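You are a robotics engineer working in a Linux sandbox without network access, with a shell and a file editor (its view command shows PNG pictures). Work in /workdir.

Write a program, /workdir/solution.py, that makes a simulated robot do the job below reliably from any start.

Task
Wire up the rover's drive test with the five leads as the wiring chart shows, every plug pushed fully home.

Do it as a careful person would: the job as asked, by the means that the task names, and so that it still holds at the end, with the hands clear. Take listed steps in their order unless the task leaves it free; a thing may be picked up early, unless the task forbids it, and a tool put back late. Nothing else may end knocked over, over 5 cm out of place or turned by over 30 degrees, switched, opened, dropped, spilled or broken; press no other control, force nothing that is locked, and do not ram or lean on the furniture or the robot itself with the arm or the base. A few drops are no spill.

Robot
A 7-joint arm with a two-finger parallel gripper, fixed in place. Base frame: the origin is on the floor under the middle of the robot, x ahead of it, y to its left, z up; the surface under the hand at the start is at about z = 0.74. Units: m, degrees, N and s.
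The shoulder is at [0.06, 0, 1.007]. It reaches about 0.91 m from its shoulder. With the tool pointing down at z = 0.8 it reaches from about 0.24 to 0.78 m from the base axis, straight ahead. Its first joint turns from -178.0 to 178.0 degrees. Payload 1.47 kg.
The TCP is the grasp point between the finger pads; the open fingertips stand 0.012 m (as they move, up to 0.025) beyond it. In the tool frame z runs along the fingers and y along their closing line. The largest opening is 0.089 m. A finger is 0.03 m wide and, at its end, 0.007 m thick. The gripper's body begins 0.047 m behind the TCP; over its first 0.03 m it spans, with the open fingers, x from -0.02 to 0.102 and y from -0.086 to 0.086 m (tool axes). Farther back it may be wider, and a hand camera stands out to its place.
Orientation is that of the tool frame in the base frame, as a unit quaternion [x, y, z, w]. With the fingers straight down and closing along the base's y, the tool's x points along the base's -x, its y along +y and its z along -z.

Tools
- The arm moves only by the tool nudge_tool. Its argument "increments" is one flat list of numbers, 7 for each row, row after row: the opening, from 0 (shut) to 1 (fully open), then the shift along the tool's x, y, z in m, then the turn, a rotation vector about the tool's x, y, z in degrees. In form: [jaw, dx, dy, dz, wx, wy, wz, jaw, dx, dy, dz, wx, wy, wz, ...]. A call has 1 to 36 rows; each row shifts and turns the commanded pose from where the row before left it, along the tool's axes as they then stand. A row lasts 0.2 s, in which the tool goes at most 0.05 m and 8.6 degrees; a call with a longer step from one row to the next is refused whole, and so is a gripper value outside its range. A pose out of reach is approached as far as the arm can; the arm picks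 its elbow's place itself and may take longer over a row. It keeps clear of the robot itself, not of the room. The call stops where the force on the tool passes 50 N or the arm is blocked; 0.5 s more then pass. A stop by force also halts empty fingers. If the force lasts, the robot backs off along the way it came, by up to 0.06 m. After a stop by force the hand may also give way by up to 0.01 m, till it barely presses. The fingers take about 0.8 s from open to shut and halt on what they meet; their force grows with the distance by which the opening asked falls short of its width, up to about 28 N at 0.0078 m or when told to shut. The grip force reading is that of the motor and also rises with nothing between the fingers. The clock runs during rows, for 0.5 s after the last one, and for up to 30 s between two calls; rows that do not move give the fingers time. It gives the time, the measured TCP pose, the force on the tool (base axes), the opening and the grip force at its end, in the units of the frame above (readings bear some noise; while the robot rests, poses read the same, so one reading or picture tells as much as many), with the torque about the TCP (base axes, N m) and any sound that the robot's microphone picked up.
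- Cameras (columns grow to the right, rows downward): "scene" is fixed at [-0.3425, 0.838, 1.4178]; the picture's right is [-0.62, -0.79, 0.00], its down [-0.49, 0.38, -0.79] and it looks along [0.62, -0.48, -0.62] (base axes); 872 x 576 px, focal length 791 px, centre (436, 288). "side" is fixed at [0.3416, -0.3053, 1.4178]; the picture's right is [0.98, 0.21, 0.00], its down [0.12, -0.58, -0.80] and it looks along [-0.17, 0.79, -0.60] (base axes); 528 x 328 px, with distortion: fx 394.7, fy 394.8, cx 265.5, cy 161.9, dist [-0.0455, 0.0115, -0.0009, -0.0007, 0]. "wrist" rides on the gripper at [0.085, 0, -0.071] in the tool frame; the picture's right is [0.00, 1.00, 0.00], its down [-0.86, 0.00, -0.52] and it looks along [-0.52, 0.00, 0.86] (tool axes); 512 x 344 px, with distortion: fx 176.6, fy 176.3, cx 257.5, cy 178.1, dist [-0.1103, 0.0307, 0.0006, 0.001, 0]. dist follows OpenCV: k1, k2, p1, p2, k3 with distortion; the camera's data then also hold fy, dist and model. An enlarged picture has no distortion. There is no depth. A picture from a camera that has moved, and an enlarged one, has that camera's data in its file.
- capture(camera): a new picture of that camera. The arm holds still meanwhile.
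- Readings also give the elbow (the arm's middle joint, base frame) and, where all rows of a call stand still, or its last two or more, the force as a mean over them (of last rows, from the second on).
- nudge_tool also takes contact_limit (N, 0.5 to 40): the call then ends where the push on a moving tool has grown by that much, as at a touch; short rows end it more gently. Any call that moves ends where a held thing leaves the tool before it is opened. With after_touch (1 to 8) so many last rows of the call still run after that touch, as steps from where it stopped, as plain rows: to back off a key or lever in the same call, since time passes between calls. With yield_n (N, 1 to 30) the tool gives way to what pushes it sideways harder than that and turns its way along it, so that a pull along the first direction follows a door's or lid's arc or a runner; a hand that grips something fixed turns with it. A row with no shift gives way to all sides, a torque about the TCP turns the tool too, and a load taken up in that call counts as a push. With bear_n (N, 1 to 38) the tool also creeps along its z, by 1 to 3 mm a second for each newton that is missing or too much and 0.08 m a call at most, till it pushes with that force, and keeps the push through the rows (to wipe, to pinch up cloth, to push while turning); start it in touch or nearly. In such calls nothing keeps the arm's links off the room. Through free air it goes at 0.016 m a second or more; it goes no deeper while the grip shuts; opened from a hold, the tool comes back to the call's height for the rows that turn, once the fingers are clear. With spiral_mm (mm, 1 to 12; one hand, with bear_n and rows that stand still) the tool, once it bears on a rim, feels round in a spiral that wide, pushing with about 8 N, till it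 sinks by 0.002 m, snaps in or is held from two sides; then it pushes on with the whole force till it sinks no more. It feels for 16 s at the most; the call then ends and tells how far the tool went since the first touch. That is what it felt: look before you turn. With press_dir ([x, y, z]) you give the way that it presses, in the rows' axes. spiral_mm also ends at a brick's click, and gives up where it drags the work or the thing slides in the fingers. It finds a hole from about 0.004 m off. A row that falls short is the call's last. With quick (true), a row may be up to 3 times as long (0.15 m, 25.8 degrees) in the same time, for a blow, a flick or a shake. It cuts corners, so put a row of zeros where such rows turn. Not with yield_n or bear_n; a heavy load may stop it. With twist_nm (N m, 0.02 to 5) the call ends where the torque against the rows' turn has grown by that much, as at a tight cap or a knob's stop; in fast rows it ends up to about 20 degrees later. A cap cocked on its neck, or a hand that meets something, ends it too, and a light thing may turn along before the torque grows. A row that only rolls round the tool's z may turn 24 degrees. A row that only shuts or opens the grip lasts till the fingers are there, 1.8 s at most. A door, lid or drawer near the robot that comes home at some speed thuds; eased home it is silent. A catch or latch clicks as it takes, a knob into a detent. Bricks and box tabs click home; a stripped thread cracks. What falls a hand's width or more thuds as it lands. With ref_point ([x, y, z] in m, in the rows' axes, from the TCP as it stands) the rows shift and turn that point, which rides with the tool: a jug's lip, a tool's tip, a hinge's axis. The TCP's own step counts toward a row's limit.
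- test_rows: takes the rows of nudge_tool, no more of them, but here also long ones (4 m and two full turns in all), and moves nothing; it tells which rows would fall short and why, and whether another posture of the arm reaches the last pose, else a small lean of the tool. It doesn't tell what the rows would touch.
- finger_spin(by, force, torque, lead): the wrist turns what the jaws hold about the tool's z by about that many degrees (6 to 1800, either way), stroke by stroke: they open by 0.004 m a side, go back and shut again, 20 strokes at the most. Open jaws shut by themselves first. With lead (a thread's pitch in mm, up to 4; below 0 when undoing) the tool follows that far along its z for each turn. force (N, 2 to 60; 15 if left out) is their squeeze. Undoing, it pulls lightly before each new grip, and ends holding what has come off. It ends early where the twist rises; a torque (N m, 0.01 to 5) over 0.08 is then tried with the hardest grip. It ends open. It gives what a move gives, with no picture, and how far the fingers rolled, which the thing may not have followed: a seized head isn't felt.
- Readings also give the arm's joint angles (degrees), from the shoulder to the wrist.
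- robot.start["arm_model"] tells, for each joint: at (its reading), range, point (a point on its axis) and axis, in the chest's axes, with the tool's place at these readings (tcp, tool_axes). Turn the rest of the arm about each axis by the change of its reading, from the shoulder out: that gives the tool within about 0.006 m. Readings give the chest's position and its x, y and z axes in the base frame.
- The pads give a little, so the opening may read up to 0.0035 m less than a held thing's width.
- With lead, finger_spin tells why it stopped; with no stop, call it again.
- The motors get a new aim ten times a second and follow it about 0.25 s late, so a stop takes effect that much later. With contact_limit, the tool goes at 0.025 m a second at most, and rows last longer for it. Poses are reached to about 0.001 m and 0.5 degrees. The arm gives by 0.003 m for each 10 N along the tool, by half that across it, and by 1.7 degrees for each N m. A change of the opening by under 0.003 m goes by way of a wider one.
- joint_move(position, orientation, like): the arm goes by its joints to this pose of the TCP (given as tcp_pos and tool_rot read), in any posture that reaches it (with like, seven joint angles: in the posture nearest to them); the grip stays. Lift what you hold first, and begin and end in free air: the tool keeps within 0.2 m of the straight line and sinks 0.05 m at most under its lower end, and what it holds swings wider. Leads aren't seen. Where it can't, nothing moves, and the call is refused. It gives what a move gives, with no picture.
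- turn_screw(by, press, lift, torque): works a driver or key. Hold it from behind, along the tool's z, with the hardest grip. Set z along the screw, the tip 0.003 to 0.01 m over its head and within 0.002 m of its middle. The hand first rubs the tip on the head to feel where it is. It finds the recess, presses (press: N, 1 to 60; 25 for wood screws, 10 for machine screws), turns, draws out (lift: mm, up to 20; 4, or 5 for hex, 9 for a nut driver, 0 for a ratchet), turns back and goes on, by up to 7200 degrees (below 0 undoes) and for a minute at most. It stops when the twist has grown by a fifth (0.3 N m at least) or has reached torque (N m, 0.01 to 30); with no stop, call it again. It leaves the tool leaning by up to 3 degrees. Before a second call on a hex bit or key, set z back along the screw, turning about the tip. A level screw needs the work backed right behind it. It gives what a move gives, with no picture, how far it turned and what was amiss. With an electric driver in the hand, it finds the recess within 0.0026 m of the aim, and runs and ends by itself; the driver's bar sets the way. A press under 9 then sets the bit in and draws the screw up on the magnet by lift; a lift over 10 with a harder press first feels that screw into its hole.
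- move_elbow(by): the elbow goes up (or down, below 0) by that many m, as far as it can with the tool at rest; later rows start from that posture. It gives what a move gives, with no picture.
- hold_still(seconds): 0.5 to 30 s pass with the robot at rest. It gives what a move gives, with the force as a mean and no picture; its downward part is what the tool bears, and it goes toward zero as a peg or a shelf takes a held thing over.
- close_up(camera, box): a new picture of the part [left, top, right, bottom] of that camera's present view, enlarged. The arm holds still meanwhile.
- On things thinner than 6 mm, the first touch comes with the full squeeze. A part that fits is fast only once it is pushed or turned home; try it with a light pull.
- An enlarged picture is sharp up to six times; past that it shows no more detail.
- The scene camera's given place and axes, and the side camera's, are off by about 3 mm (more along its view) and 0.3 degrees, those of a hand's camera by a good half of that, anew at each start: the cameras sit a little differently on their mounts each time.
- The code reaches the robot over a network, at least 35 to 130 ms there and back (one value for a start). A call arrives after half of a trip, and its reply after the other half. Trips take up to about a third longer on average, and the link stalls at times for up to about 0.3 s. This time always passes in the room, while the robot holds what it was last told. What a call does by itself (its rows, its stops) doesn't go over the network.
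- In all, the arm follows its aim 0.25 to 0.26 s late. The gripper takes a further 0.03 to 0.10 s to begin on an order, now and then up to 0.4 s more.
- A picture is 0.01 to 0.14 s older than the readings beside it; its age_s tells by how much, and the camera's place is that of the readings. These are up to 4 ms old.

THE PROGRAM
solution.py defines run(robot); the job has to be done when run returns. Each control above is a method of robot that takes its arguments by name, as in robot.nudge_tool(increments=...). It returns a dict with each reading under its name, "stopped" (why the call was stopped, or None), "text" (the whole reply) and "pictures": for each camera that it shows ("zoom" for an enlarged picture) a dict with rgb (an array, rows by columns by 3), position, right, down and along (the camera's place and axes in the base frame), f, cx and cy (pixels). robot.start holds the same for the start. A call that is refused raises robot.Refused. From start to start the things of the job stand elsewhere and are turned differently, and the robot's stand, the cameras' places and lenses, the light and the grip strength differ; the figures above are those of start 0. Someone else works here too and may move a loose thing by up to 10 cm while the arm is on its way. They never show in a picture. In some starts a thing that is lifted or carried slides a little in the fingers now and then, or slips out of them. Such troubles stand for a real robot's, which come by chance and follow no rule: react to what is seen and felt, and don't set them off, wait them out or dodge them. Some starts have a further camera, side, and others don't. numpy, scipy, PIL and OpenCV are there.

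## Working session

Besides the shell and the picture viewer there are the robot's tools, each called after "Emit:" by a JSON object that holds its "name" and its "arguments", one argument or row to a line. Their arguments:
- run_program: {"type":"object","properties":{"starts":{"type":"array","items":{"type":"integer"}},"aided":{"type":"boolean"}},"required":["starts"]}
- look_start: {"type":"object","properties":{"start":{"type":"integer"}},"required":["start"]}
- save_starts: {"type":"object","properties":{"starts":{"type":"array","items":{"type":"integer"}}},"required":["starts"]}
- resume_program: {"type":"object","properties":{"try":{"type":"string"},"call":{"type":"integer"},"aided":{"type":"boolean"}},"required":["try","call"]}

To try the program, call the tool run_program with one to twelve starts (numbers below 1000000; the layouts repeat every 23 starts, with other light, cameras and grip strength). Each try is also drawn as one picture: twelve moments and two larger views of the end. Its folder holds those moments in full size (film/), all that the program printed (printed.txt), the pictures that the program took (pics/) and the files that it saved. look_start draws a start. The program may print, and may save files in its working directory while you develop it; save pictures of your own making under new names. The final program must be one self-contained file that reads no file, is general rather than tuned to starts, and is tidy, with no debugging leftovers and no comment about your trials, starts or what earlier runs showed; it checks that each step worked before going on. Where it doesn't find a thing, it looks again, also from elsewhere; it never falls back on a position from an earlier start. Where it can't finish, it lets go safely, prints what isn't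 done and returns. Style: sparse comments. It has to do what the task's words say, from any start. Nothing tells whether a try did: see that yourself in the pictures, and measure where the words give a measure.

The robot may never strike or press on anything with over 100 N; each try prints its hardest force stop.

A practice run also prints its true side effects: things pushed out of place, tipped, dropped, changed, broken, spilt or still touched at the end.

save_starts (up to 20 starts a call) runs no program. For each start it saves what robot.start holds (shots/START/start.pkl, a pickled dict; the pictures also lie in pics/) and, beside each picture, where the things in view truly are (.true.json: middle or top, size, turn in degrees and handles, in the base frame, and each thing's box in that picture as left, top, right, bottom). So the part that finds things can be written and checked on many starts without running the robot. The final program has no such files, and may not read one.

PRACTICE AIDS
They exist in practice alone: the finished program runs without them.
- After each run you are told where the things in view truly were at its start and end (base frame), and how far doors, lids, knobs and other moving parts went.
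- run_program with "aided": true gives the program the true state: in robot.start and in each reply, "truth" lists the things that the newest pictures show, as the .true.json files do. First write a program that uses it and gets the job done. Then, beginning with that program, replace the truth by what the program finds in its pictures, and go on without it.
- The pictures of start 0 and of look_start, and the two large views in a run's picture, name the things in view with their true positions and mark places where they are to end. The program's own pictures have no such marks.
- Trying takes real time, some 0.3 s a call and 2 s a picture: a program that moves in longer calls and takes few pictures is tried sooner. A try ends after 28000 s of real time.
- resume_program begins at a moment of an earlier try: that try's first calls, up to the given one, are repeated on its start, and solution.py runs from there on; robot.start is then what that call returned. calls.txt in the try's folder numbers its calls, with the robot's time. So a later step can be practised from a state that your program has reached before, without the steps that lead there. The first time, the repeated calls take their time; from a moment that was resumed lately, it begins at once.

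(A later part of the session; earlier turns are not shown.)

```bash
cd /workdir && cat job.py
```

```text
# Views of the sockets: side of the last joint, the camera's place (left, back, up), lean, half width, turn.
SURVEY = [(-1, 0.0, 0.15, 0.26, 0, 0.1, 0), (-1, 0.26, 0.17, 0.16, 18, 0.1, 0), (-1, 0.16, 0.16, 0.16, 15, 0.13, 0),
          (-1, 0.04, 0.16, 0.2, 10, 0.12, -25), (1, -0.39, 0.17, 0.16, 18, 0.1, 0), (1, -0.29, 0.16, 0.16, 15, 0.13, 0),
          (1, -0.19, 0.16, 0.2, 10, 0.12, 25), (1, -0.08, 0.16, 0.16, 15, 0.13, 0)]


class Setback(Exception):
    """A step did not work; the job goes on from a fresh look."""


class Job:
    def __init__(self, robot):
        self.robot, self.arm = robot, Arm(robot)
        self.side, self.held, self.origin = -1, None, None
        self.seated, self.trouble, self.landed = set(), collections.Counter(), []

    def place(self, origin, angle):
        self.origin, self.angle, self.A = origin, angle, frame_axes(angle)

    def at(self, ahead, left, up):
        return self.origin + self.A @ [ahead, left, up]

    def local(self, p):
        return (p - self.origin) @ self.A

    def rise(self):
        arm = self.arm
        if arm.p[2] < TABLE + 0.11:
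            arm.go([*arm.p[:2], TABLE + 0.14], step=0.02)

    def stand(self, side, left=-0.06, ahead=-0.13):
        """Brings the hand high over the leads, with the last joint on one side."""
        self.rise()
        p = self.at(ahead, left, 0.22)
        for self.side in [self.side] * (side != self.side) + [side]:
            self.arm.fly(p, tool_axes(self.arm.easy_heading(p, self.angle, self.side)), self.side)

    def look(self, eye, lean, heading, points):
        """A close-up of these points from eye(lean, heading), leaning further where the arm needs it."""
        arm = self.arm
        for lean in range(lean, 33, 4):
            for _ in range(3):
                heading = arm.easy_heading(eye(lean, heading) - tool_axes(heading, lean) @ arm.mount[0], heading, self.side)
            R = tool_axes(heading, lean)
            p = eye(lean, heading) - R @ arm.mount[0]
            if arm.reaches(p, R, self.side):
                break
        self.rise()
        arm.fly(p, R, self.side)
        return arm.close_up(points)

    def look_down(self, target, across, heading, size):
        def eye(lean, heading):
            return target + frame_axes(heading) @ [-0.2 * math.tan(math.radians(lean + 4)), across, 0.2]
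        return self.look(eye, 8, heading, target + SIGNS * [size, size, 0.005])

    def easy_side(self, p):
        return -1 if wrap(self.arm.bearing(p) - self.angle) > 0 else 1

    def survey(self):
        """Finds the row of units and measures every socket in it."""
        arm = self.arm
        self.place(*locate_row([View(self.robot.start["pictures"][c]) for c in ("scene", "wrist")])[1:])
        self.stand(-1, self.local(arm.kin.point[0])[1] + 0.12, -0.15)
        view = arm.close_up([self.at(x, y, 0) for x in (-0.3, 0.05) for y in (-0.45, 0.4)])
        self.tint = bench_tint(view.rgb)
        self.place(*locate_row([view])[1:])
        seen = []
        for shift in ((0, 0, 0), (0.02, 0.025, 0), (-0.01, -0.025, 0.02)):
            for side, left, back, up, lean, half, turn in SURVEY:
                if side != self.side:
                    self.stand(side)
                points = [self.at(0, left + shift[1] + y, z) for z in (0, 0.06) for y in (-half, half)]
                view = self.look(lambda *_: self.at(*np.add((-back, left, up), shift)), lean, self.angle + math.radians(turn), points)
                seen += find_plates(view, self.origin, self.angle)
            groups = group_plates(seen)
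            if len(groups) == len(SOCKETS) and all(any(s["kind"] == kind for s in g) for g, (_, kind) in zip(groups, SOCKETS)):
                break
        else:
            raise Setback("the sockets were not all found")
        origin, angle, lefts, arm.lens_error, _ = fit_row(groups, self.origin, self.angle)
        self.place(origin, angle)
        self.seats = [Plug(kind, self.at(-BODY[kind][0] / 2, left, SOCKET_HEIGHT), self.A) for (_, kind), left in zip(SOCKETS, lefts)]

    def spot(self, view, ahead, left, kinds=BODY):
        return spot_plugs(view, self.tint, self.origin, self.angle, ahead, left, kinds, [self.seats[s] for s in self.seated])

    def overview(self):
        """The loose plugs, by the socket that each is meant for."""
        found, self.overlaps = [], []
        for middle, strips in ((-0.06, (0.21, -0.06, -0.33)), (0.15, (0.3, 0.05)), (-0.27, (-0.17, -0.42))):
            self.stand(self.side if middle == -0.06 else self.easy_side(self.at(-0.13, middle, 0)), middle)
            for left in strips:
                view = self.arm.close_up([self.at(x, left + y, 0) for x in (-0.25, 0.0) for y in (-0.17, 0.17)])
                found += self.spot(view, (-0.33, 0.0), (left - 0.25, left + 0.25))
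                self.overlaps += overlaps(view, self.tint, self.origin, self.angle, (left - 0.25, left + 0.25))
            loose = self.assign(distinct(found))
            if len(loose) + len(self.seated) == 10 and min(plug.score for plug in loose.values()) > 0.62:
                break
        return loose

    def assign(self, found):
        """Gives each lead's plugs, from left to right, to its free sockets; the two yellow leads lie at opposite sides."""
        loose = {}
        for kind in BODY:
            sockets = [s for pair in CHART for s in pair if SOCKETS[s][1] == kind and s not in self.seated]
            plugs = sorted([plug for plug in found if plug.kind == kind][:len(sockets)], key=lambda plug: -self.local(plug.p)[1])
            chosen = min(itertools.combinations(sockets, len(plugs)),
                         key=lambda c: sum(np.linalg.norm(self.seats[s].p - plug.p) for s, plug in zip(c, plugs)))
            loose.update(zip(chosen, plugs))
        for a, b in CHART:
            if a in loose and b in loose and (loose[a].p - loose[b].p) @ sum(frame_axes(loose[s].heading)[:, 1] for s in (a, b)) < 0:
                loose[a], loose[b] = loose[b], loose[a]
        return loose

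    def wrist_turn(self, plug, socket):
        """How far the last joint must go into its dead zone to bring a plug to a socket."""
        turns = [math.degrees(wrap(self.arm.bearing(p.p) - p.heading)) for p in (plug, self.seats[socket])]
        return min(-min(turns), max(turns))

    def dislike(self, plug, socket):
        """The cost of taking a plug that lies askew, close to the units or badly seen, or that gave trouble before."""
        askew = abs(wrap(plug.heading - self.angle))
        front = self.local(plug.p)[0] + 0.017 + 0.048 * math.sin(min(askew, math.pi / 2))
        return (0.15 * ramp(self.wrist_turn(plug, socket), 14, 22) + 0.5 * ramp(askew, 0.9, 2.2) + 2 * ramp(front, -0.006, 0.004)
                + ramp(plug.score, 0.72, 0.4) + self.trouble[socket])

    def landings(self, socket):
        """Poses at which the other plug can come down when this socket's goes first, and their costs."""
        way, left = math.copysign(1, socket - MATE[socket]), self.local(self.seats[socket].p)[1]
        poses = [Plug(self.seats[socket].kind, self.at(-back, left + way * aside, 0.0065), frame_axes(self.angle + way * 13.6 * (back - 0.13)))
                 for back in np.arange(0.11, 0.201, 0.015) for aside in np.arange(0.055, 0.131, 0.015)]
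        costs = [1.2 * min(ramp(self.wrist_turn(pose, MATE[socket]), 0, 22), 1) ** 2 + 0.4 * ramp(abs(wrap(pose.heading - self.angle)), 0.1, 1.1)
                 + sum(ramp(np.linalg.norm(pose.p - p), 0.035, 0.01) for s, p in self.landed if s == socket) for pose in poses]
        return poses, np.array(costs)

    def choose(self, loose):
        """The socket whose plug goes next: a lead that is begun is finished first."""
        known = {**loose, **{s: self.seats[s] for s in self.seated}}
        self.leads = {pair: Lead([known[s] for s in pair], [s in self.seated for s in pair]) for pair in CHART if all(s in known for s in pair)}
        for lead in self.leads.values():
            lead.over = [lower for upper, lower, p in self.overlaps
                         if upper == lead.plugs[0].kind and np.linalg.norm(lead.line - p[:2], axis=1).min() < 0.04]
        begun = [MATE[s] for s in self.seated if MATE[s] not in self.seated]
        if begun:
            return min(begun, key=self.trouble.__getitem__)
        socket = first_plug(self.leads, self.seats, {s: self.landings(s) for s in loose}, self.dislike)
        if socket is None and not loose:
            raise Setback("no loose plug is in sight")
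        return min(loose, key=self.trouble.__getitem__) if socket is None else socket

    def others(self, socket):
        return [lead for pair, lead in self.leads.items() if socket not in pair]

    def landing(self, socket):
        poses, costs = self.landings(socket)
        pose = poses[(costs + crowding(poses, self.others(socket))).argmin()]
        self.landed.append((socket, pose.p))
        return pose.p

    def free_spot(self, socket):
        """A clear pose on the bench before a socket."""
        left = self.local(self.seats[socket].p)[1]
        shifts = [(x, y) for x in (-0.07, -0.09, -0.11) for y in np.arange(-0.06, 0.061, 0.015)]
        poses = [Plug(self.seats[socket].kind, self.at(x, left + y, 0.0065), self.A) for x, y in shifts]
        return poses[(crowding(poses, self.others(socket)) + 3 * np.linalg.norm(shifts, axis=1)).argmin()]

    def posture_for(self, plug, goal, sides=None):
        """The least lean, and the side of the last joint, with which the arm reaches a plug both here and there; or None."""
        for lean in (8, 12, 16, 20, 24, 27):
            grips = [Grip(plug, lean), Grip(goal, lean)]
            first = -1 if sum(wrap(self.arm.bearing(g.p) - g.plug.heading) for g in grips) > 0 else 1
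            for side in sides or (first, -first):
                if all(self.arm.reaches(g.p, g.R, side) for g in grips):
                    return lean, side
        return None

    def fixtures(self, plug):
        """Points on the units' fronts and on the seated plugs near this plug."""
        left = self.local(plug.p)[1]
        front = np.mgrid[-0.002:0.03:0.008, left - 0.1:left + 0.1:0.003, 0.002:0.106:0.004].reshape(3, -1).T
        body, tail = np.mgrid[-1:1:10j, -1:1:7j, -1:1:3j].reshape(3, -1).T, cone(-0.02, -0.03, 0.004, 0.003)
        return np.vstack([self.origin + front @ self.A.T] + [self.seats[s].world(np.vstack([body * self.seats[s].half, tail])) for s in self.seated])

    def inspect(self, plug, lean):
        """Measures a plug from three places; gives it and the best hold on it, if any, with the hand just over that."""
        arm = self.arm
        heading = self.angle + np.clip(wrap(plug.heading - self.angle), -0.4, 0.4)
        first = math.copysign(0.075, (arm.p - plug.p) @ self.A[:, 1])
        views = [self.look_down(plug.p, across, heading, 0.04) for across in (first, -first)]
        ahead, left, _ = self.local(plug.p)
        near = [self.spot(view, (ahead - 0.05, ahead + 0.05), (left - 0.05, left + 0.05), [plug.kind]) for view in views]
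        near = [p for found in near for p in [p for p in found if np.linalg.norm(p.p - plug.p) < 0.025][:1]]
        if not near:
            raise Setback("the plug is not where it was seen")
        plug = max(near, key=lambda p: p.score)
        plug = measure(Plug(plug.kind, crossing(views, near) if len(near) == 2 else plug.p, plug.R), views, self.tint)
        grip = self.grip_on(plug, lean, np.zeros((0, 3)))
        if grip is None:
            return plug, None
        arm.run(arm.rows([(grip.p + UP * 0.125, grip.R), (grip.p + UP * 0.05, grip.R)], 0.02, jaw=grip.gap / OPENING))
        views.append(arm.close_up(plug.world(SIGNS * [0.035, 0.035, 0.01])))
        plug = measure(plug, views, self.tint)
        return plug, self.grip_on(plug, lean, clutter(plug, views, self.tint))

    def grip_on(self, plug, lean, soft):
        if plug.score < (0.6 if plug.level() else 0.82):
            return None
        upright = Grip(plug, 2)
        return best_grip(plug, lean, 2 if self.arm.reaches(upright.p, upright.R, self.side) else lean, soft, self.fixtures(plug))

    def grip_on_cable(self, plug):
        """A hold on the cable of a plug that cannot be taken as it lies, with the hand just over that."""
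        arm = self.arm
        view = self.look_down(plug.world([-0.07, 0, 0]), 0, self.angle + np.clip(wrap(plug.heading - self.angle), -0.8, 0.8), 0.065)
        for grip in cable_grips(plug, 8, view, self.tint):
            sides = [side for side in (self.side, -self.side) if arm.reaches(grip.p, grip.R, side)]
            if sides and not grip.meets(self.fixtures(plug)).any():
                if sides[0] != self.side:
                    self.stand(sides[0])
                arm.run(arm.rows([(grip.p + UP * 0.125, grip.R), (grip.p + UP * 0.05, grip.R)], 0.02, jaw=grip.gap / OPENING))
                grip.draw = 0.025 if plug.level() else 0.0
                return grip
        raise Setback("there is no room for the fingers")

    def feel(self, p, R, step, limit=6, slack=0.004):
        """A move near the bench that ends the step at any touch well short of its goal."""
        self.arm.go(p, R, step=step, contact_limit=limit)
        if np.linalg.norm(self.arm.p - p) > slack:
            raise Setback("the hand met something on its way")

    def take(self, grip):
        arm, plug = self.arm, grip.plug
        if grip.sweep:
            over, shift = grip.sweep
            arm.go([*(over.p + shift)[:2], arm.p[2]], over.R, step=0.008, jaw=0)
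            self.feel(over.p + shift, over.R, 0.005)
            self.feel(over.p, over.R, 0.002)
            arm.grip(grip.gap)
        else:
            arm.go([*grip.p[:2], arm.p[2]], grip.R, step=0.008, jaw=grip.gap / OPENING)
            self.feel(grip.p + UP * 0.016, grip.R, 0.005)
            arm.settle(grip.p + UP * 0.016, grip.R, contact_limit=8)
        self.feel(grip.p, grip.R, 0.002, 5, 0.003)
        arm.grip(0)
        if abs(arm.last["finger_gap"] - grip.width) > 0.0018 + 0.002 * (not plug.level() or grip.front < 0):
            self.let_go()
            raise Setback("the fingers did not close on what they were meant to")
        along = unit(plug.R[:, 0] @ arm.R * [1, 0, 1])
        self.held = Plug(plug.kind, (plug.p - arm.p) @ arm.R * [1, 0, 1], np.column_stack([along, [0, 1, 0], np.cross(along, [0, 1, 0])]))

    def let_go(self):
        """Opens a little, and wide only over the neighbours: a plug that its cable turns can wedge in a narrow gap."""
        arm = self.arm
        arm.grip(max(arm.last["finger_gap"], 0.013) + 0.008)
        self.held = None
        arm.go(arm.p + UP * 0.016 + arm.R[:, 0] * 0.002, step=0.006)
        arm.grip(0.05)
        arm.go(arm.p + UP * 0.016, step=0.008)

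    def check_hold(self):
        if self.arm.last["finger_gap"] < 0.008:
            self.held = None
            raise Setback("the plug slipped out of the fingers")

    def tool_for(self, pose):
        """The tool's pose that brings the held plug to this pose."""
        R = pose.R @ self.held.R.T
        return pose.p - R @ self.held.p, R

    def carry(self, pose):
        """Lifts the held plug over the other leads and brings it over a pose."""
        arm = self.arm
        p, R = self.tool_for(Plug(pose.kind, [*pose.p[:2], TABLE + 0.058], pose.R))
        self.feel(np.array([*arm.p[:2], p[2]]), arm.R, 0.005, 8, 0.01)
        self.feel(p, R, 0.005, 8, 0.01)

    def hang_pose(self, spot, socket, length):
        """The tool's pose from which the lead's free end hangs just over a spot."""
        for lean in (30, 20, 40, 10, 50, 60):
            heading = self.arm.easy_heading(spot, self.angle, self.side)
            p = spot + frame_axes(heading) @ [0.07 - 0.001 * lean, math.copysign(0.022 - 0.0004 * lean, MATE[socket] - socket), 0]
            p, R = np.r_[p[:2], TABLE + length + 0.06], tool_axes(heading, lean)
            if self.arm.reaches(p, R, self.side):
                break
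        return p, R

    def hoist(self, socket, goal, landing):
        """Lifts the held plug till its lead hangs clear of all others, and brings it down over a goal with its other plug on a landing."""
        arm, lead = self.arm, self.leads.get(tuple(sorted((socket, MATE[socket]))))
        length = 0.39 + min(0.0, (arm.R[:, 2] * FINGER_REACH @ arm.R - self.held.p) @ self.held.R[:, 0] + 0.02)
        ahead, left, _ = self.local(np.r_[lead.line.mean(0), TABLE] if lead else arm.p)
        self.feel(np.r_[arm.p[:2], TABLE + 0.08], arm.R, 0.005, 8, 0.01)
        self.feel(*self.hang_pose(self.at(np.clip(ahead, -0.19, -0.12), left, 0), socket, length), 0.015, 6, 0.04)
        self.check_hold()
        side = (self.posture_for(goal, goal, [self.side]) or self.posture_for(goal, goal) or (0, self.side))[1]
        if side != self.side:
            self.side = side
            arm.fly(*self.hang_pose(self.at(np.clip(ahead, -0.19, -0.12), left, 0), socket, length), side)
        p, R = self.hang_pose(landing, socket, length)
        arm.go(p, R, step=0.012)
        arm.take(self.robot.hold_still(seconds=5))
        self.check_hold()
        arm.run(arm.rows([(p - UP * 0.12, R), self.tool_for(Plug(goal.kind, [*goal.p[:2], TABLE + 0.07], goal.R))], 0.01))
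        self.trouble[socket] = self.trouble[MATE[socket]] = 0

    def set_down(self, pose):
        arm = self.arm
        p, R = self.tool_for(Plug(pose.kind, [*pose.p[:2], TABLE + pose.half[2]], frame_axes(pose.heading)))
        arm.run(arm.rows([(np.r_[arm.p[:2], max(p[2] + 0.05, arm.p[2])], arm.R), (p + UP * 0.05, R), (p + UP * 0.012, R)], 0.005), contact_limit=8)
        for limit in (3, 6):
            if arm.p[2] > p[2] + 0.003:
                arm.go([*arm.p[:2], p[2]], step=0.0015, contact_limit=limit)
        self.let_go()

    def shortfall(self, socket):
        """How far the held plug still is from its seat, along the socket."""
        return (self.seats[socket].p - self.arm.p - self.arm.R @ self.held.p) @ self.A[:, 0]

    def push(self, socket):
        """Pushes the held plug home and lets go of it; one that does not enter is drawn back."""
        arm, ahead = self.arm, self.A[:, 0]
        arm.heard("snap")
        arm.go(arm.p + ahead * (max(self.shortfall(socket), 0) + 0.011), step=0.001, contact_limit=16)
        if not arm.heard("snap"):
            arm.run([[0] * 7] * 3, bear_n=22, spiral_mm=4, press_dir=(ahead @ arm.R).tolist())
            if not arm.heard("snap") and self.shortfall(socket) > 0.004:
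                arm.go(arm.p - ahead * 0.022, step=0.003)
                raise Setback("the tip did not enter")
        self.let_go()

    def before(self, socket, gap=0.015):
        """The pose of a plug whose tip is this far from a socket."""
        seat = self.seats[socket]
        return Plug(seat.kind, seat.world([-TIP[seat.kind][0] - gap, 0, 0]), seat.R)

    def insert(self, socket):
        self.carry(self.before(socket))
        self.feel(*self.tool_for(self.before(socket)), 0.005, 8)
        self.arm.settle(*self.tool_for(self.before(socket, 0.004)), contact_limit=8)
        self.check_hold()
        self.push(socket)
        if not self.confirm(socket):
            raise Setback("the plug is not home")

    def plug_at(self, socket):
        """The plug that stands in a socket, measured from above, or None."""
        seat = self.seats[socket]
        view = self.look_down(seat.p, 0, self.angle, 0.025)

        def in_socket(plug):
            return np.r_[((plug.p - seat.p) @ seat.R)[1:] / 0.0003, Rot.from_matrix(seat.R.T @ plug.R).as_rotvec(degrees=True)]

        fits = [fit_plug(Plug(seat.kind, seat.world([-out, 0, 0]), seat.R), [view], self.tint, in_socket) for out in (0, 0.004, 0.008)]
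        best = max(fits, key=lambda plug: plug.score)
        return best if best.score > 0.5 else None

    def confirm(self, socket):
        """Looks whether a socket's plug is fully home, and pushes it again if it stands out."""
        seat = self.seats[socket]
        self.seated.discard(socket)
        for pushes in range(3):
            plug = self.plug_at(socket)
            if plug is None:
                return False
            if (seat.p - plug.p) @ self.A[:, 0] < 0.0012:
                self.seated.add(socket)
                return True
            if pushes < 2:
                self.socket = socket
                self.take_standing(plug, socket)
                self.push(socket)
        return False

    def take_standing(self, plug, socket):
        """Takes hold of a plug that stands in a socket."""
        grip = Grip(plug, self.ready_for(plug, self.seats[socket]))
        self.rise()
        self.arm.fly(grip.p + UP * 0.11, grip.R, self.side)
        self.arm.go(grip.p + UP * 0.06, grip.R, step=0.01, jaw=grip.gap / OPENING)
        self.take(grip)

    def ready_for(self, plug, goal):
        """Turns the wrist to the side from which it takes a plug, and if it can a goal too; gives the lean for that."""
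        posture = self.posture_for(plug, goal) or self.posture_for(plug, plug)
        if posture is None:
            raise Setback("the plug is out of reach")
        if posture[1] != self.side:
            self.stand(posture[1])
        return max(posture[0], (self.posture_for(goal, goal) or posture)[0])

    def pick(self, grip):
        self.take(grip)
        if grip.draw:
            self.feel(self.arm.p - grip.plug.R[:, 0] * grip.draw + UP * 0.001, self.arm.R, 0.003, 8)

    def begin(self, plug, socket):
        """Lifts a lead by one plug and seats that; with a hold that won't do for seating, it lays the lead down afresh."""
        plug, grip = self.inspect(plug, self.ready_for(plug, self.seats[socket]))
        if self.trouble[socket] % 2 and (grip is None or self.trouble[socket] > 1):
            grip = self.grip_on_cable(plug)
        if grip is None:
            raise Setback("there is no room for the fingers")
        self.pick(grip)
        if grip.seats():
            self.hoist(socket, self.before(socket), self.landing(socket))
            self.insert(socket)
        else:
            spot = self.free_spot(socket)
            self.hoist(socket, spot, spot.world([-0.07, math.copysign(0.08, socket - MATE[socket]), 0]))
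            self.set_down(spot)

    def finish(self, plug, socket):
        """Seats a lead's second plug; where that lies badly, pulls out the first one and lays the lead afresh."""
        if plug and self.trouble[socket] < 2 and self.posture_for(plug, self.seats[socket]):
            plug, grip = self.inspect(plug, self.ready_for(plug, self.seats[socket]))
            if grip and grip.seats() and self.posture_for(plug, self.seats[socket], [self.side]):
                self.pick(grip)
                self.insert(socket)
                return
        self.socket = socket = MATE[socket]
        self.take_standing(self.seats[socket], socket)
        self.seated.discard(socket)
        self.feel(self.arm.p - self.A[:, 0] * 0.03, self.arm.R, 0.003, 25)
        self.arm.heard("pop")
        self.hoist(socket, self.before(socket), self.landing(socket))
        self.insert(socket)

    def confirm_all(self):
        for socket in sorted(self.seated, reverse=self.side > 0):
            if self.easy_side(self.seats[socket].p) != self.side:
                self.stand(-self.side)
            self.confirm(socket)

    def work(self):
        self.survey()
        for _ in range(40):
            self.socket = None
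            try:
                if self.arm.heard("pop") or len(self.seated) == 10:
                    self.confirm_all()
                if len(self.seated) == 10:
                    return
                loose = self.overview()
                self.socket = socket = self.choose(loose)
                (self.finish if MATE[socket] in self.seated else self.begin)(loose.get(socket), socket)
            except Setback as why:
                print(why if self.socket is None else f"{SOCKETS[self.socket][0]}: {why}")
                self.trouble[self.socket] += 1
                if self.held:
                    self.set_down(self.free_spot(self.socket))


def run(robot):
    job = Job(robot)
    try:
        job.work()
    except Setback as why:
        print(why)
    job.stand(job.side)
    missing = [SOCKETS[s][0] for pair in CHART for s in pair if s not in job.seated]
    print("Not plugged in: " + ", ".join(missing) if missing else "All ten plugs are home.")
```

```bash
cd /workdir && cat plan.py grip.py
```

```text
SOCKETS = [("LEFT motor", "motor"), ("BATTERY OUT", "power"), ("BATTERY CHARGE", "power"), ("CONTROLLER A", "motor"),
           ("CONTROLLER POWER", "power"), ("CONTROLLER DATA", "data"), ("CONTROLLER B", "motor"), ("COMPUTER DATA 1", "data"),
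           ("COMPUTER DATA 2", "data"), ("COMPUTER NET", "net"), ("RIGHT motor", "motor"), ("SCANNER NET", "net")]
CHART = [(0, 3), (1, 4), (5, 8), (9, 11), (6, 10)]
MATE = {a: b for pair in CHART for a, b in (pair, pair[::-1])}
CABLE, LINKS = 0.338, 17


def drape(left, right):
    """Points along the springy U-shaped cable between two plugs."""
    step = CABLE / LINKS
    rest = np.clip((0.1 - np.abs(np.linspace(-CABLE / 2, CABLE / 2, LINKS + 1))) / step + 0.5, 0, 1)
    rest *= math.pi / rest.sum()
    sums = np.tril(np.ones((LINKS + 1, LINKS + 1)))
    arms = np.array([np.r_[np.full(LINKS, step), last] for last in (0.012, 0.036)])
    start, goal = left.world([-0.024, 0, 0])[:2], right.world([[-0.012, 0, 0], [0.012, 0, 0]])[:, :2]
    bends = rest.copy()
    for _ in range(14):
        angles = left.heading + math.pi + sums @ bends
        ways = np.column_stack([np.cos(angles), np.sin(angles)])
        J = np.vstack([(arms * -ways[:, 1]) @ sums, (arms * ways[:, 0]) @ sums])
        change = np.linalg.solve(np.eye(LINKS + 1) + 30000 * J.T @ J, rest - bends + 30000 * J.T @ (goal - start - arms @ ways).T.ravel())
        bends += change / max(1, np.abs(sums @ change).max() / 0.5)
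    return start + np.cumsum(np.repeat(ways[:-1], 4, axis=0) * step / 4, axis=0)


class Lead:
    """A lead as it lies or will lie; its ends are listed from left to right."""

    def __init__(self, plugs, seated):
        self.plugs, self.seated, self.line, self.over = plugs, seated, drape(*plugs), []
        taut = all(seated) and np.linalg.norm(plugs[0].p - plugs[1].p) > 0.7 * CABLE
        self.halves = []
        for plug, fixed, half in zip(plugs, seated, (self.line[:2 * LINKS], self.line[:2 * LINKS - 1:-1])):
            body = plug.world(np.linspace(-0.018, 0.016, 6)[:, None] * [1, 0, 0])[:, :2]
            harm = np.r_[np.full(6, 4.0 if fixed else 2.0), np.full(len(half), 2.0 if taut else 1.0 if any(seated) else 0.3)]
            harm[6:12] = np.maximum(harm[6:12], 3.0 * fixed)
            radius = np.r_[np.full(6, 0.008 if fixed else 0.003), np.full(len(half), 0.002 * any(seated))]
            self.halves.append((np.vstack([body, half]), radius, harm))

    def hinders(self, plug, ends=(0, 1), doubt=0.012, least=0.0):
        """How much this lead is in the way of fingers that take the plug."""
        points, radius, harm = (np.concatenate(v) for v in zip(*(self.halves[e] for e in ends)))
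        local = (points - plug.p[:2]) @ frame_axes(plug.heading)[:2, :2]
        outside = np.abs(local + [0.004, 0]) - [0.015, 0.019]
        gap = np.linalg.norm(np.maximum(outside, 0), axis=1) + np.minimum(outside.max(1), 0) - radius
        return (np.maximum(harm, least) * ramp(gap, doubt, -0.006)).max()

    def weighs_on(self, lead):
        """How much it matters that this lead lies across another that is lifted."""
        if all(self.seated):
            return 0.15 * (np.linalg.norm(self.line[:, None] - lead.line, axis=2).min() < 0.005)
        return 0.5 * (lead.plugs[0].kind in self.over)


def crowding(poses, leads):
    """How much the leads would be in the way at each pose at which a plug might come to lie."""
    return np.array([sum(lead.hinders(pose, doubt=0.03, least=0.7) for lead in leads) for pose in poses])


def first_plug(leads, seats, landings, dislike):
    """The socket to begin with, such that each lead in its turn has a free plug to be lifted by and a free place for the other."""
    finished = {pair: Lead([seats[s] for s in pair], [True, True]) for pair in leads}

    @functools.lru_cache(None)
    def hindrance(pair, end, other):
        lead = leads[pair]
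        return other.hinders(lead.plugs[end]) + other.weighs_on(lead) + 0.6 * crowding(landings[pair[end]][0], [other])

    @functools.lru_cache(None)
    def best(waiting):
        choices = []
        for pair, end in itertools.product(waiting, (0, 1)):
            lead, socket = leads[pair], pair[end]
            others = [(leads if p in waiting else finished)[p] for p in leads if p != pair]
            cost = (sum(hindrance(pair, end, other) for other in others) + 0.6 * landings[socket][1]).min()
            cost += lead.hinders(lead.plugs[end], [1 - end]) + dislike(lead.plugs[end], socket)
            choices.append((cost + 0.95 * best(waiting - {pair})[0], socket))
        return min(choices, default=(0, None))

    return best(frozenset(pair for pair, lead in leads.items() if not any(lead.seated)))[1]


FINGER_REACH, FINGER_HALF = 0.0253, 0.015
# Half the hand's width beyond its opening, by the height over the fingertips.
HAND_PROFILE = ([0, 0.021, 0.022, 0.034, 0.035, 0.047, 0.048], [0.007, 0.007, 0.015, 0.015, 0.022, 0.022, 0.038])


class Grip:
    """A hold across a plug's body: lean, how far the fingers reach past its middle and stay over its underside, room at each side."""

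    def __init__(self, plug, lean, front=0.0112, sole=0.0012, room=(0.005, 0.005)):
        lean = max(lean + plug.pitch, 2.0)
        s, c = math.sin(math.radians(lean)), math.cos(math.radians(lean))
        self.plug, self.R, self.slant = plug, tool_axes(plug.heading, lean), s / c
        self.width = 2 * plug.half[1 if abs(plug.roll) < 55 else 2]
        self.gap = 2 * plug.half[1:] @ np.abs(self.R[:, 1] @ plug.R[:, 1:]) + sum(room)
        self.p = plug.p + frame_axes(plug.heading) @ [front - FINGER_REACH * s - FINGER_HALF * c, (room[0] - room[1]) / 2, 0]
        self.p[2] = max(TABLE, plug.p[2] - plug.half[2]) + sole + FINGER_REACH * c + FINGER_HALF * s
        self.front, self.sweep, self.draw = front, None, 0.0

    def seats(self):
        """Whether the plug can be pushed home in this hold."""
        return 0 < self.front < self.plug.half[0] and abs(self.plug.roll) < 35 and abs(self.plug.pitch) < 30

    def meets(self, points, margin=0.001, shift=0.0, gap=None):
        """Which points lie between the fingers or in the hand's way as it comes straight down."""
        x, y, z = ((points - self.p - shift) @ self.R).T
        up = FINGER_REACH - z
        half = (self.gap if gap is None else gap) / 2 + np.interp(up, *HAND_PROFILE)
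        within = (x > -FINGER_HALF - up * self.slant - margin) & (x < FINGER_HALF + margin + 0.1 * (up > 0.065))
        return (up > -0.0003) & within & (np.abs(y) < half + margin)


def clutter(plug, views, tint):
    """Points round a plug at which the views agree that the core of some other part of a lead is."""
    grid = np.mgrid[-0.045:0.06:0.001, -0.05:0.05:0.001, 0.002:0.044:0.001].reshape(3, -1).T
    points = [*plug.p[:2], TABLE] + grid @ frame_axes(plug.heading).T
    shown, possible = np.zeros((len(points), 4), int), np.ones((len(points), 4), bool)
    same, metal = (np.array([kind == k for kind in BODY]) for k in (plug.kind, "data"))
    top = plug.parts()[0][:, 2].max()
    for view in views:
        pixel = np.linalg.norm(plug.p - view.c) / view.K[0, 0]
        own = np.ones((3, *view.rgb.shape[:2]), np.uint8)
        for layer, part in zip(own, plug.parts()):
            paint(layer, view.project(part), 0)
        own = np.dstack([cv2.distanceTransform(layer, cv2.DIST_L2, 3) * pixel < 0.0015 for layer in own])
        dark = view.rgb.max(2) < 0.36 * math.exp(tint[2])
        dark = cv2.dilate(cv2.morphologyEx(dark.astype(np.uint8), cv2.MORPH_OPEN, np.ones((7, 7))), np.ones((7, 7)))
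        cores = [cv2.distanceTransform((m > 0.45).astype(np.uint8), cv2.DIST_L2, 3) * pixel > 0.0011 for m in lead_colours(view.rgb, tint).values()]
        uv = view.project(points)
        inside, hidden = lookup(own.astype(np.float32), uv) > 0.5, lookup(dark.astype(np.float32), uv, 1.0) > 0.5
        masked = inside.any(1)[:, None] & (same | (points[:, 2:] < top)) | inside[:, 2:] & metal
        seen = (lookup(np.dstack(cores).astype(np.float32), uv) > 0.4) & ~masked
        possible &= seen | masked | hidden[:, None]
        shown += seen
        keep = possible.any(1)
        points, possible, shown = points[keep], possible[keep], shown[keep]
    points = points[(possible & (shown >= 2)).any(1)]
    local = (points - plug.p) @ frame_axes(plug.heading)
    return points[(np.abs(local[:, 1]) > plug.half[1] + 0.001) | (points[:, 2] > top - 0.002)]


def best_grip(plug, lean, steepest, soft, hard):
    """The hold that meets nothing hard and the least that is soft; raised cables in its way are swept aside. None if there is none."""
    raised, choices = soft[:, 2] > max(TABLE + 0.0095, plug.p[2]), []
    for front, dislike in ((0.0112, 0), (0.007, 8), (0.002, 20), (0.019, 50), (0.026, 55)):
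        for sole, weak in ((0.0012, 0), (0.0048, 6)):
            for room in itertools.product((0.005, 0.0022), repeat=2):
                grip = Grip(plug, lean, front, sole, room)
                met = grip.meets(soft, 0.0015)
                low, high = (met & ~raised).sum(), (met & raised).sum()
                if low < 40 and not grip.meets(hard).any():
                    choices.append((low + 40 * (high >= 10) + dislike + weak + 1000 * (0.01 - sum(room)), len(choices), grip, high))
    local = (np.vstack([soft, hard]) - plug.p) @ frame_axes(plug.heading)
    end = plug.half[0] + TIP[plug.kind][0]
    over_tip = local[(np.abs(local[:, 1]) < plug.half[1]) & (local[:, 0] > 0.008) & (local[:, 0] < end) & (local[:, 2] > 0.004), 0]
    for *_, grip, high in sorted(choices):
        grip.sweep = sweep_in(plug, steepest, grip.front, soft, hard) if high >= 10 else None
        grip.draw = end + 0.003 - over_tip.min() if len(over_tip) >= 10 else 0.0
        if high < 10 or grip.sweep:
            return grip
    return None


def sweep_in(plug, lean, front, soft, hard):
    """The shut hand just over the plug, and the shortest shift from which it can get there, pushing cables back or aside."""
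    over = Grip(plug, lean, front, plug.parts()[0][:, 2].max() + 0.0008 - max(TABLE, plug.p[2] - plug.half[2]))
    for distance in np.arange(0, 0.05, 0.002):
        for way in np.radians([0, 45, -45, 90, -90]):
            shift = frame_axes(plug.heading + way)[:, 0] * distance
            if over.meets(soft, 0.003, shift, 0.0).sum() < 3 and not any(over.meets(hard, 0.002, shift * t, 0.0).any() for t in (0.5, 1)):
                return over, shift
    return None


def cable_grips(plug, lean, view, tint):
    """Holds on the cable behind a plug with nothing else near, each as on a level plug straight ahead of that place."""
    colours = lead_colours(view.rgb, tint)
    own = colours.pop(plug.kind)
    others = np.max(list(colours.values()), 0)
    path, heading = [np.r_[plug.world([-0.022, 0, 0])[:2], TABLE + 0.006]], plug.heading
    for _ in range(20):
        headings = heading + np.radians(np.arange(-30, 31, 3))
        ways = np.column_stack([np.cos(headings), np.sin(headings), 0 * headings])
        shown = lookup(own, view.project(path[-1] - ways[:, None] * np.linspace(0.004, 0.016, 7)[:, None])).mean(1)
        if shown.max() < 0.25:
            break
        heading = np.average(headings, weights=ramp(shown, 0.7 * shown.max(), shown.max()))
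        path.append(path[-1] - frame_axes(heading)[:, 0] * 0.005)
    zone = np.mgrid[-0.02:0.02:0.001, -0.018:0.0181:0.001, 0:1].reshape(3, -1).T
    for i in range(4, len(path) - 3):
        axes, behind = frame_axes(math.atan2(*(path[i - 3] - path[i + 3])[1::-1])), 0.022 + 0.005 * i
        uv = view.project(path[i] + zone @ axes.T)
        if (np.maximum(lookup(others, uv, 1.0), lookup(own, uv) * (np.abs(zone[:, 1]) > 0.008)) > 0.5).sum() < 12:
            level = Plug(plug.kind, [*(path[i] + axes[:, 0] * behind)[:2], TABLE + plug.half[2]], axes)
            grip = Grip(level, lean, FINGER_HALF - behind, 0.0008, (0.001, 0.001))
            grip.width = 0.003
            yield grip
```

```bash
cd /workdir && cat base.py kin.py arm.py; cat brief.sh flat.py pics.py res.py ed.py
```

```text
import collections
import functools
import itertools
import math

import cv2
import numpy as np
from scipy.optimize import least_squares
from scipy.spatial.transform import Rotation as Rot

UP = np.array([0.0, 0.0, 1.0])
TABLE = 0.74
SOCKET_HEIGHT = 0.032
OPENING = 0.089


def unit(v):
    v = np.asarray(v, float)
    return v / np.linalg.norm(v)


def tool_axes(heading, lean=0.0):
    """Fingers down, camera behind the heading, fingertips leaning ahead by lean degrees."""
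    h = np.array([math.cos(heading), math.sin(heading), 0.0])
    c, s = math.cos(math.radians(lean)), math.sin(math.radians(lean))
    z = h * s - UP * c
    x = -h * c - UP * s
    return np.column_stack([x, np.cross(z, x), z])


class View:
    """A picture with its camera; enlarged pictures have no distortion."""

    def __init__(self, pic):
        self.rgb = pic["rgb"]
        self.c = np.array(pic["position"], float)
        self.R = Rot.from_matrix(np.column_stack([pic["right"], pic["down"], pic["along"]])).as_matrix()
        self.K = np.array([[pic["f"], 0, pic["cx"]], [0, pic.get("fy", pic["f"]), pic["cy"]], [0, 0, 1.0]])
        self.dist = np.array(pic["dist"], float) if "dist" in pic else None

    def project(self, P):
        q = (np.asarray(P, float) - self.c) @ self.R
        z = np.maximum(q[..., 2], 1e-6)
        x, y = q[..., 0] / z, q[..., 1] / z
        if self.dist is not None:
            k1, k2, p1, p2, k3 = self.dist
            r2 = np.minimum(x * x + y * y, 50.0)
            g = 1 + r2 * (k1 + r2 * (k2 + r2 * k3))
            x, y = x * g + 2 * p1 * x * y + p2 * (r2 + 2 * x * x), y * g + 2 * p2 * x * y + p1 * (r2 + 2 * y * y)
        return np.stack([x * self.K[0, 0] + self.K[0, 2], y * self.K[1, 1] + self.K[1, 2]], -1)


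def wrap(angle):
    return (angle + math.pi) % (2 * math.pi) - math.pi


def corrected(view, error):
    return view.c + view.R @ error[:3], view.R @ Rot.from_rotvec(error[3:]).as_matrix()


def turn_between(R1, R2):
    return math.degrees(Rot.from_matrix(R1.T @ R2).magnitude())


class Kinematics:
    def __init__(self, start):
        m = start["arm_model"]
        self.at, self.range = np.array(m["at"]), np.array(m["range"])
        self.point, self.axis = np.array(m["point"]) + start["chest position"], np.array(m["axis"])
        self.tcp = np.array(start["tcp_pos"])
        self.axes = Rot.from_quat(start["tool_rot"]).as_matrix()

    def forward(self, q):
        p, R = self.tcp, self.axes
        turns = Rot.from_rotvec(self.axis * np.radians(q - self.at)[:, None]).as_matrix()
        for c, T in zip(self.point[::-1], turns[::-1]):
            p, R = c + T @ (p - c), T @ R
        return p, R

    def solve(self, p, R, like, margin=8.0):
        """The posture nearest to like that reaches a pose, and by how much (mm or degrees) it misses."""
        def miss(q):
            fp, fR = self.forward(q)
            return np.r_[(fp - p) * 1000, Rot.from_matrix(R.T @ fR).as_rotvec(degrees=True) * 2, (q - like) * 0.02]
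        lo, hi = self.range[:, 0] + margin, self.range[:, 1] - margin
        fit = least_squares(miss, np.clip(like, lo + 1, hi - 1), bounds=(lo, hi), max_nfev=40)
        return fit.x, np.abs(fit.fun[:6]).max()


class Arm:
    def __init__(self, robot):
        self.robot, self.jaw, self.sounds = robot, 1.0, ""
        self.kin = Kinematics(robot.start)
        self.take(robot.start)
        self.wrist = robot.start["pictures"]["wrist"]
        seen = View(self.wrist)
        self.mount = (seen.c - self.p) @ self.R, self.R.T @ seen.R
        self.lens_error = np.zeros(6)

    def take(self, reply):
        self.last, self.resting = reply, False
        self.sounds += f" {reply.get('heard')}"
        self.p = np.array(reply["tcp_pos"], float)
        self.R = Rot.from_quat(reply["tool_rot"]).as_matrix()
        self.q = np.array(reply["joint angles"], float)
        return reply

    def heard(self, sound):
        """Whether this sound has come since it was last asked for."""
        before, self.sounds = self.sounds, self.sounds.replace(sound, "")
        return sound in before

    def rows(self, goals, step=0.04, turn=8.0, jaw=None):
        jaw = self.jaw if jaw is None else jaw
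        p, R, out = self.p, self.R, []
        for goal, axes in goals:
            w = Rot.from_matrix(R.T @ axes).as_rotvec(degrees=True)
            n = max(1, math.ceil(np.linalg.norm(goal - p) / step), math.ceil(np.linalg.norm(w) / turn))
            d, dR = (goal - p) / n, Rot.from_rotvec(w / n, degrees=True).as_matrix()
            for _ in range(n):
                out.append([jaw, *(R.T @ d), *(w / n)])
                R = R @ dR
            p = goal
        return out

    def run(self, rows, **options):
        for i in range(0, len(rows), 36):
            flat = [float(v) for row in rows[i:i + 36] for v in row]
            reply = self.take(self.robot.nudge_tool(increments=flat, **options))
            if reply["stopped"]:
                break
        self.jaw = rows[-1][0]
        return reply

    def go(self, p, R=None, step=0.04, jaw=None, **options):
        return self.run(self.rows([(np.asarray(p, float), self.R if R is None else R)], step, jaw=jaw), **options)

    def settle(self, p, R, tol=0.0005, tries=4, **options):
        """Goes to a pose and takes up what the arm falls short by."""
        for _ in range(tries):
            reply = self.go(p, R, step=0.01, **options)
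            if reply["stopped"] or (np.linalg.norm(self.p - p) < tol and turn_between(self.R, R) < 0.6):
                break
        return reply

    def bearing(self, p):
        return math.atan2(p[1] - self.kin.point[0][1], p[0] - self.kin.point[0][0])

    def posture(self, p, R, side):
        """Joint angles for a pose with the last joint on one side (-1 or 1) of its dead zone, and their miss."""
        turn = math.degrees(wrap(self.bearing(p) - math.atan2(-R[0, 1], R[1, 1])))
        like = np.array([math.degrees(self.bearing(p)), 20, 0, 105, 0, 50, np.clip(turn + 180 * side, -165, 165)])
        return self.kin.solve(p, R, like)

    def reaches(self, p, R, side):
        q, miss = self.posture(p, R, side)
        return miss < 1.0 and q[3] > 40 and abs(q[2]) < 62

    def easy_heading(self, p, heading, side):
        """The nearest heading that the last joint can take at p with the elbow up."""
        room = -side * wrap(self.bearing(p) - heading)
        return heading + side * max(0.0, math.radians(14) - room)

    def fly(self, p, R, side):
        """A move through free air that ends with the elbow up."""
        goal = dict(position=p.tolist(), orientation=Rot.from_matrix(R).as_quat().tolist(), like=self.posture(p, R, side)[0].tolist())
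        try:
            if self.take(self.robot.joint_move(**goal))["stopped"]:
                self.take(self.robot.joint_move(**goal))
        except self.robot.Refused:
            if self.q[6] * side < 60:
                by = 130 * side - self.q[6]
                n = math.ceil(abs(by) / 20)
                self.run([[self.jaw, 0, 0, 0, 0, 0, by / n]] * n)
            self.go(p, R)

    def grip(self, gap):
        return self.run([[min(gap / OPENING, 1.0), 0, 0, 0, 0, 0, 0]])

    def close_up(self, points):
        """An enlarged hand-camera picture that holds these points."""
        if not self.resting:
            self.take(self.robot.hold_still(seconds=0.5))
            self.resting = True
        eye = self.R @ self.mount[1]
        whole = View(dict(self.wrist, position=self.p + self.R @ self.mount[0], right=eye[:, 0], down=eye[:, 1], along=eye[:, 2]))
        uv, size = whole.project(np.array(points)), whole.rgb.shape[1::-1]
        lo, hi = np.clip(uv.min(0), 0, np.subtract(size, 24)), np.clip(uv.max(0) + 1, 24, size)
        reply = self.robot.close_up(camera="wrist", box=[int(v) for v in (*lo, *hi)])
        self.sounds += f" {reply.get('heard')}"
        view = View(reply["pictures"]["zoom"])
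        view.tool_R = view.R @ self.mount[1].T
        view.tool_p = view.c - view.tool_R @ self.mount[0]
        view.c, view.R = corrected(view, self.lens_error)
        return view
# compact view of a run's log
python3 - "$@" <<'PY'
import sys,glob,re
for tag in sys.argv[1:]:
    d=sorted(glob.glob('/workdir/runs/*'+tag))[-1]; out=''
    for l in open(d+'/dev.txt'):
        l=l.rstrip()
        if l.startswith('#'): n=l.split()[0]
        elif l.startswith(' -> '):
            w=l.split(); out+=' | '+n+' '+w[1]+('P' if 'aside' in l else '')
        elif 'SWEEP' in l or 'DRAW' in l: out+=' '+('SWEEP' if 'SWEEP' in l else '')+('DRAW' if 'DRAW' in l else '')
        elif ' pop ' in l or 'thud' in l: out+=' POP' if ' pop ' in l else ' THUD'
        elif 'CABLE' in l or 'SPIRAL' in l or 'FREE' in l: out+=' '+l.split()[0]
        elif 'refused' in l: out+=' ref'
        elif 'NONE' in l: out+=' NONE'+l.split()[1]
        elif l.startswith('   hand'):
            m=re.search(r'true-est \[([^\]]*)\] yaw (\S+) tilt (\S+)',l)
            if m:
                e=[float(x) for x in m[1].split()]
                if max(abs(e[0])/1.6,abs(e[1]),abs(e[2]))>1.3 or abs(float(m[3])-90)>3: out+=' ERR%s,%s'%(e,m[3])
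        elif l and l[0] not in ' s': out+=' <'+l.split(': ')[-1][:46]+'>'
    print(tag,out,'\n')
PY
# flattened overviews of a run: flat.py TAG [first last]
from lg import *
import re
tag=sys.argv[1]; j,V=load(tag); d=sorted(glob.glob('runs/*'+tag))[-1]
L=open(d+'/dev.txt').read().splitlines(); ks=sorted(V); ims=[]
a,b=(int(sys.argv[2]),int(sys.argv[3])) if len(sys.argv)>3 else (0,9999)
for i,l in enumerate(L):
    if l.startswith('#') and ' over' in l:
        n=int(l.split()[0][1:])
        if not a<=n<=b: continue
        k=ks.index(n); vs=[V[x] for x in ks[k-2:k+1]]
        if ks[k-2]!=n-2: vs=[V[x] for x in ks[max(k-6,0):k+1] if x>n-20][::-1]
        im=flatten(j,vs,0.0016); nx=L[i+1] if i+1<len(L) else ''
        m=re.search(r'\[\s*(\S+)\s+(\S+)',nx)
        if m: cv2.circle(im,(int((0.38-float(m[2])/1000)/.0016),int((0.02-float(m[1])/1000)/.0016)),5,(255,0,255),1)
        cv2.putText(im,'#%d %s'%(n,(nx.split()+['',''])[1]+('P' if 'aside' in nx else '')),(3,170),0,.6,(0,0,0),2); ims.append(im)
mont(ims,3,'v/a.png',1)
import sys,glob,cv2,os
from mont import mont
d=glob.glob('runs/*'+sys.argv[1])[-1] if not os.path.isdir(sys.argv[1]) else sys.argv[1]
d=sorted(glob.glob('runs/*'+sys.argv[1]))[-1]
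fs=sorted(glob.glob(d+'/pics/*_zoom.png'),key=lambda f:int(os.path.basename(f).split('_')[0]))
import pickle
L=pickle.load(open(d+'/log.pkl','rb'))['views']
fs=fs[len(fs)-len(L):]
ims=[]
for spec in sys.argv[2].split(','):
    a,b=(spec.split('-')*2)[:2] if '-' not in spec else spec.split('-')
    for f,v in zip(fs,L):
        if int(a)<=v['n']<=int(b):
            i=cv2.imread(f)[::-1,::-1].copy(); cv2.putText(i,str(v['n']),(5,25),0,.8,(0,0,255),2); ims.append(i)
mont(ims,int(sys.argv[3]) if len(sys.argv)>3 else 4,'v/a.png',float(sys.argv[4]) if len(sys.argv)>4 else .75)
# res.py TAG CALL [extra.py]: solution.py that resumes a try with the job's state restored
import sys,glob,pickle,base64,re,os,numpy as np
tag,n=sys.argv[1],int(sys.argv[2]); d=sorted(glob.glob('runs/*'+tag))[-1]; s=int(tag.split('start')[1])
L=pickle.load(open(d+'/log.pkl','rb'))
st=L.get('start') or pickle.load(open(f'shots/{s}/start.pkl','rb'))
st={k:st[k] for k in ('arm_model','chest position','tcp_pos','tool_rot','joint angles','pictures')}
w={k:v for k,v in st['pictures']['wrist'].items() if k!='rgb'}; st['pictures']={'wrist':w}
seated,handled=set(L.get('seated0',())),set(L.get('handled0',()))
lens=L.get('lens')
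for l in open(d+'/dev.txt'):
    if l.startswith('survey'): lens=lens if lens is not None else np.array(re.findall(r'\[([^\]]*)\]',l)[1].split(),float)/1000
    m=re.search(r'#(\d+)',l)
    if m and int(m[1])>n: break
    if l.startswith('   seat'): (seated.discard if 'NONE' in l else seated.add)(int(l.split()[1]))
    if l.startswith(' -> '): cur=int(l.split()[1])
    if l.startswith('   closed'): handled.add(cur)
S=dict(start=st,lens=lens,seated=seated,handled=handled,n=n,**{k:L[k] for k in ('origin','angle','tint','seats')})
os.system('sh mk.sh')
open('solution.py','a').write('''
import base64, types
S = pickle.loads(base64.b64decode(%r))
S["start"]["pictures"]["wrist"]["rgb"] = np.zeros((344, 512, 3), np.uint8)
_init = Job.__init__
def init(j, robot):
    real, robot.start, robot.n = robot.start, S["start"], S["n"]
    _init(j, robot)
    j.arm.take(j.robot.hold_still(seconds=0.5))
    j.side = 1 if j.arm.q[6] > 0 else -1
def survey(j):
    j.place(S["origin"], S["angle"]); j.tint = S["tint"]; j.arm.lens_error = S["lens"]
    j.seats = [Plug(k, p, j.A) for (_, k), p in zip(SOCKETS, S["seats"])]
    j.seated = set(S["seated"]); j.handled = {p for p in CHART if set(p) & S["handled"]}
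    LOG.update({k: S[k] for k in ("origin", "angle", "tint", "seats", "lens", "start")}, seated0=S["seated"], handled0=S["handled"])
Job.__init__, Job.survey = init, survey
''' % base64.b64encode(pickle.dumps(S,2)).decode() + (open(sys.argv[3]).read() if len(sys.argv)>3 else ''))
print('seated',sorted(seated),os.path.basename(d))
def sub(f,a,b):
    s=open(f).read(); assert s.count(a)==1,(f,s.count(a),a); open(f,'w').write(s.replace(a,b))
def cut(f,a,b,new=''):
    s=open(f).read(); i=s.index(a); j=s.index(b,i) if b else len(s); open(f,'w').write(s[:i]+new+s[j:])
```

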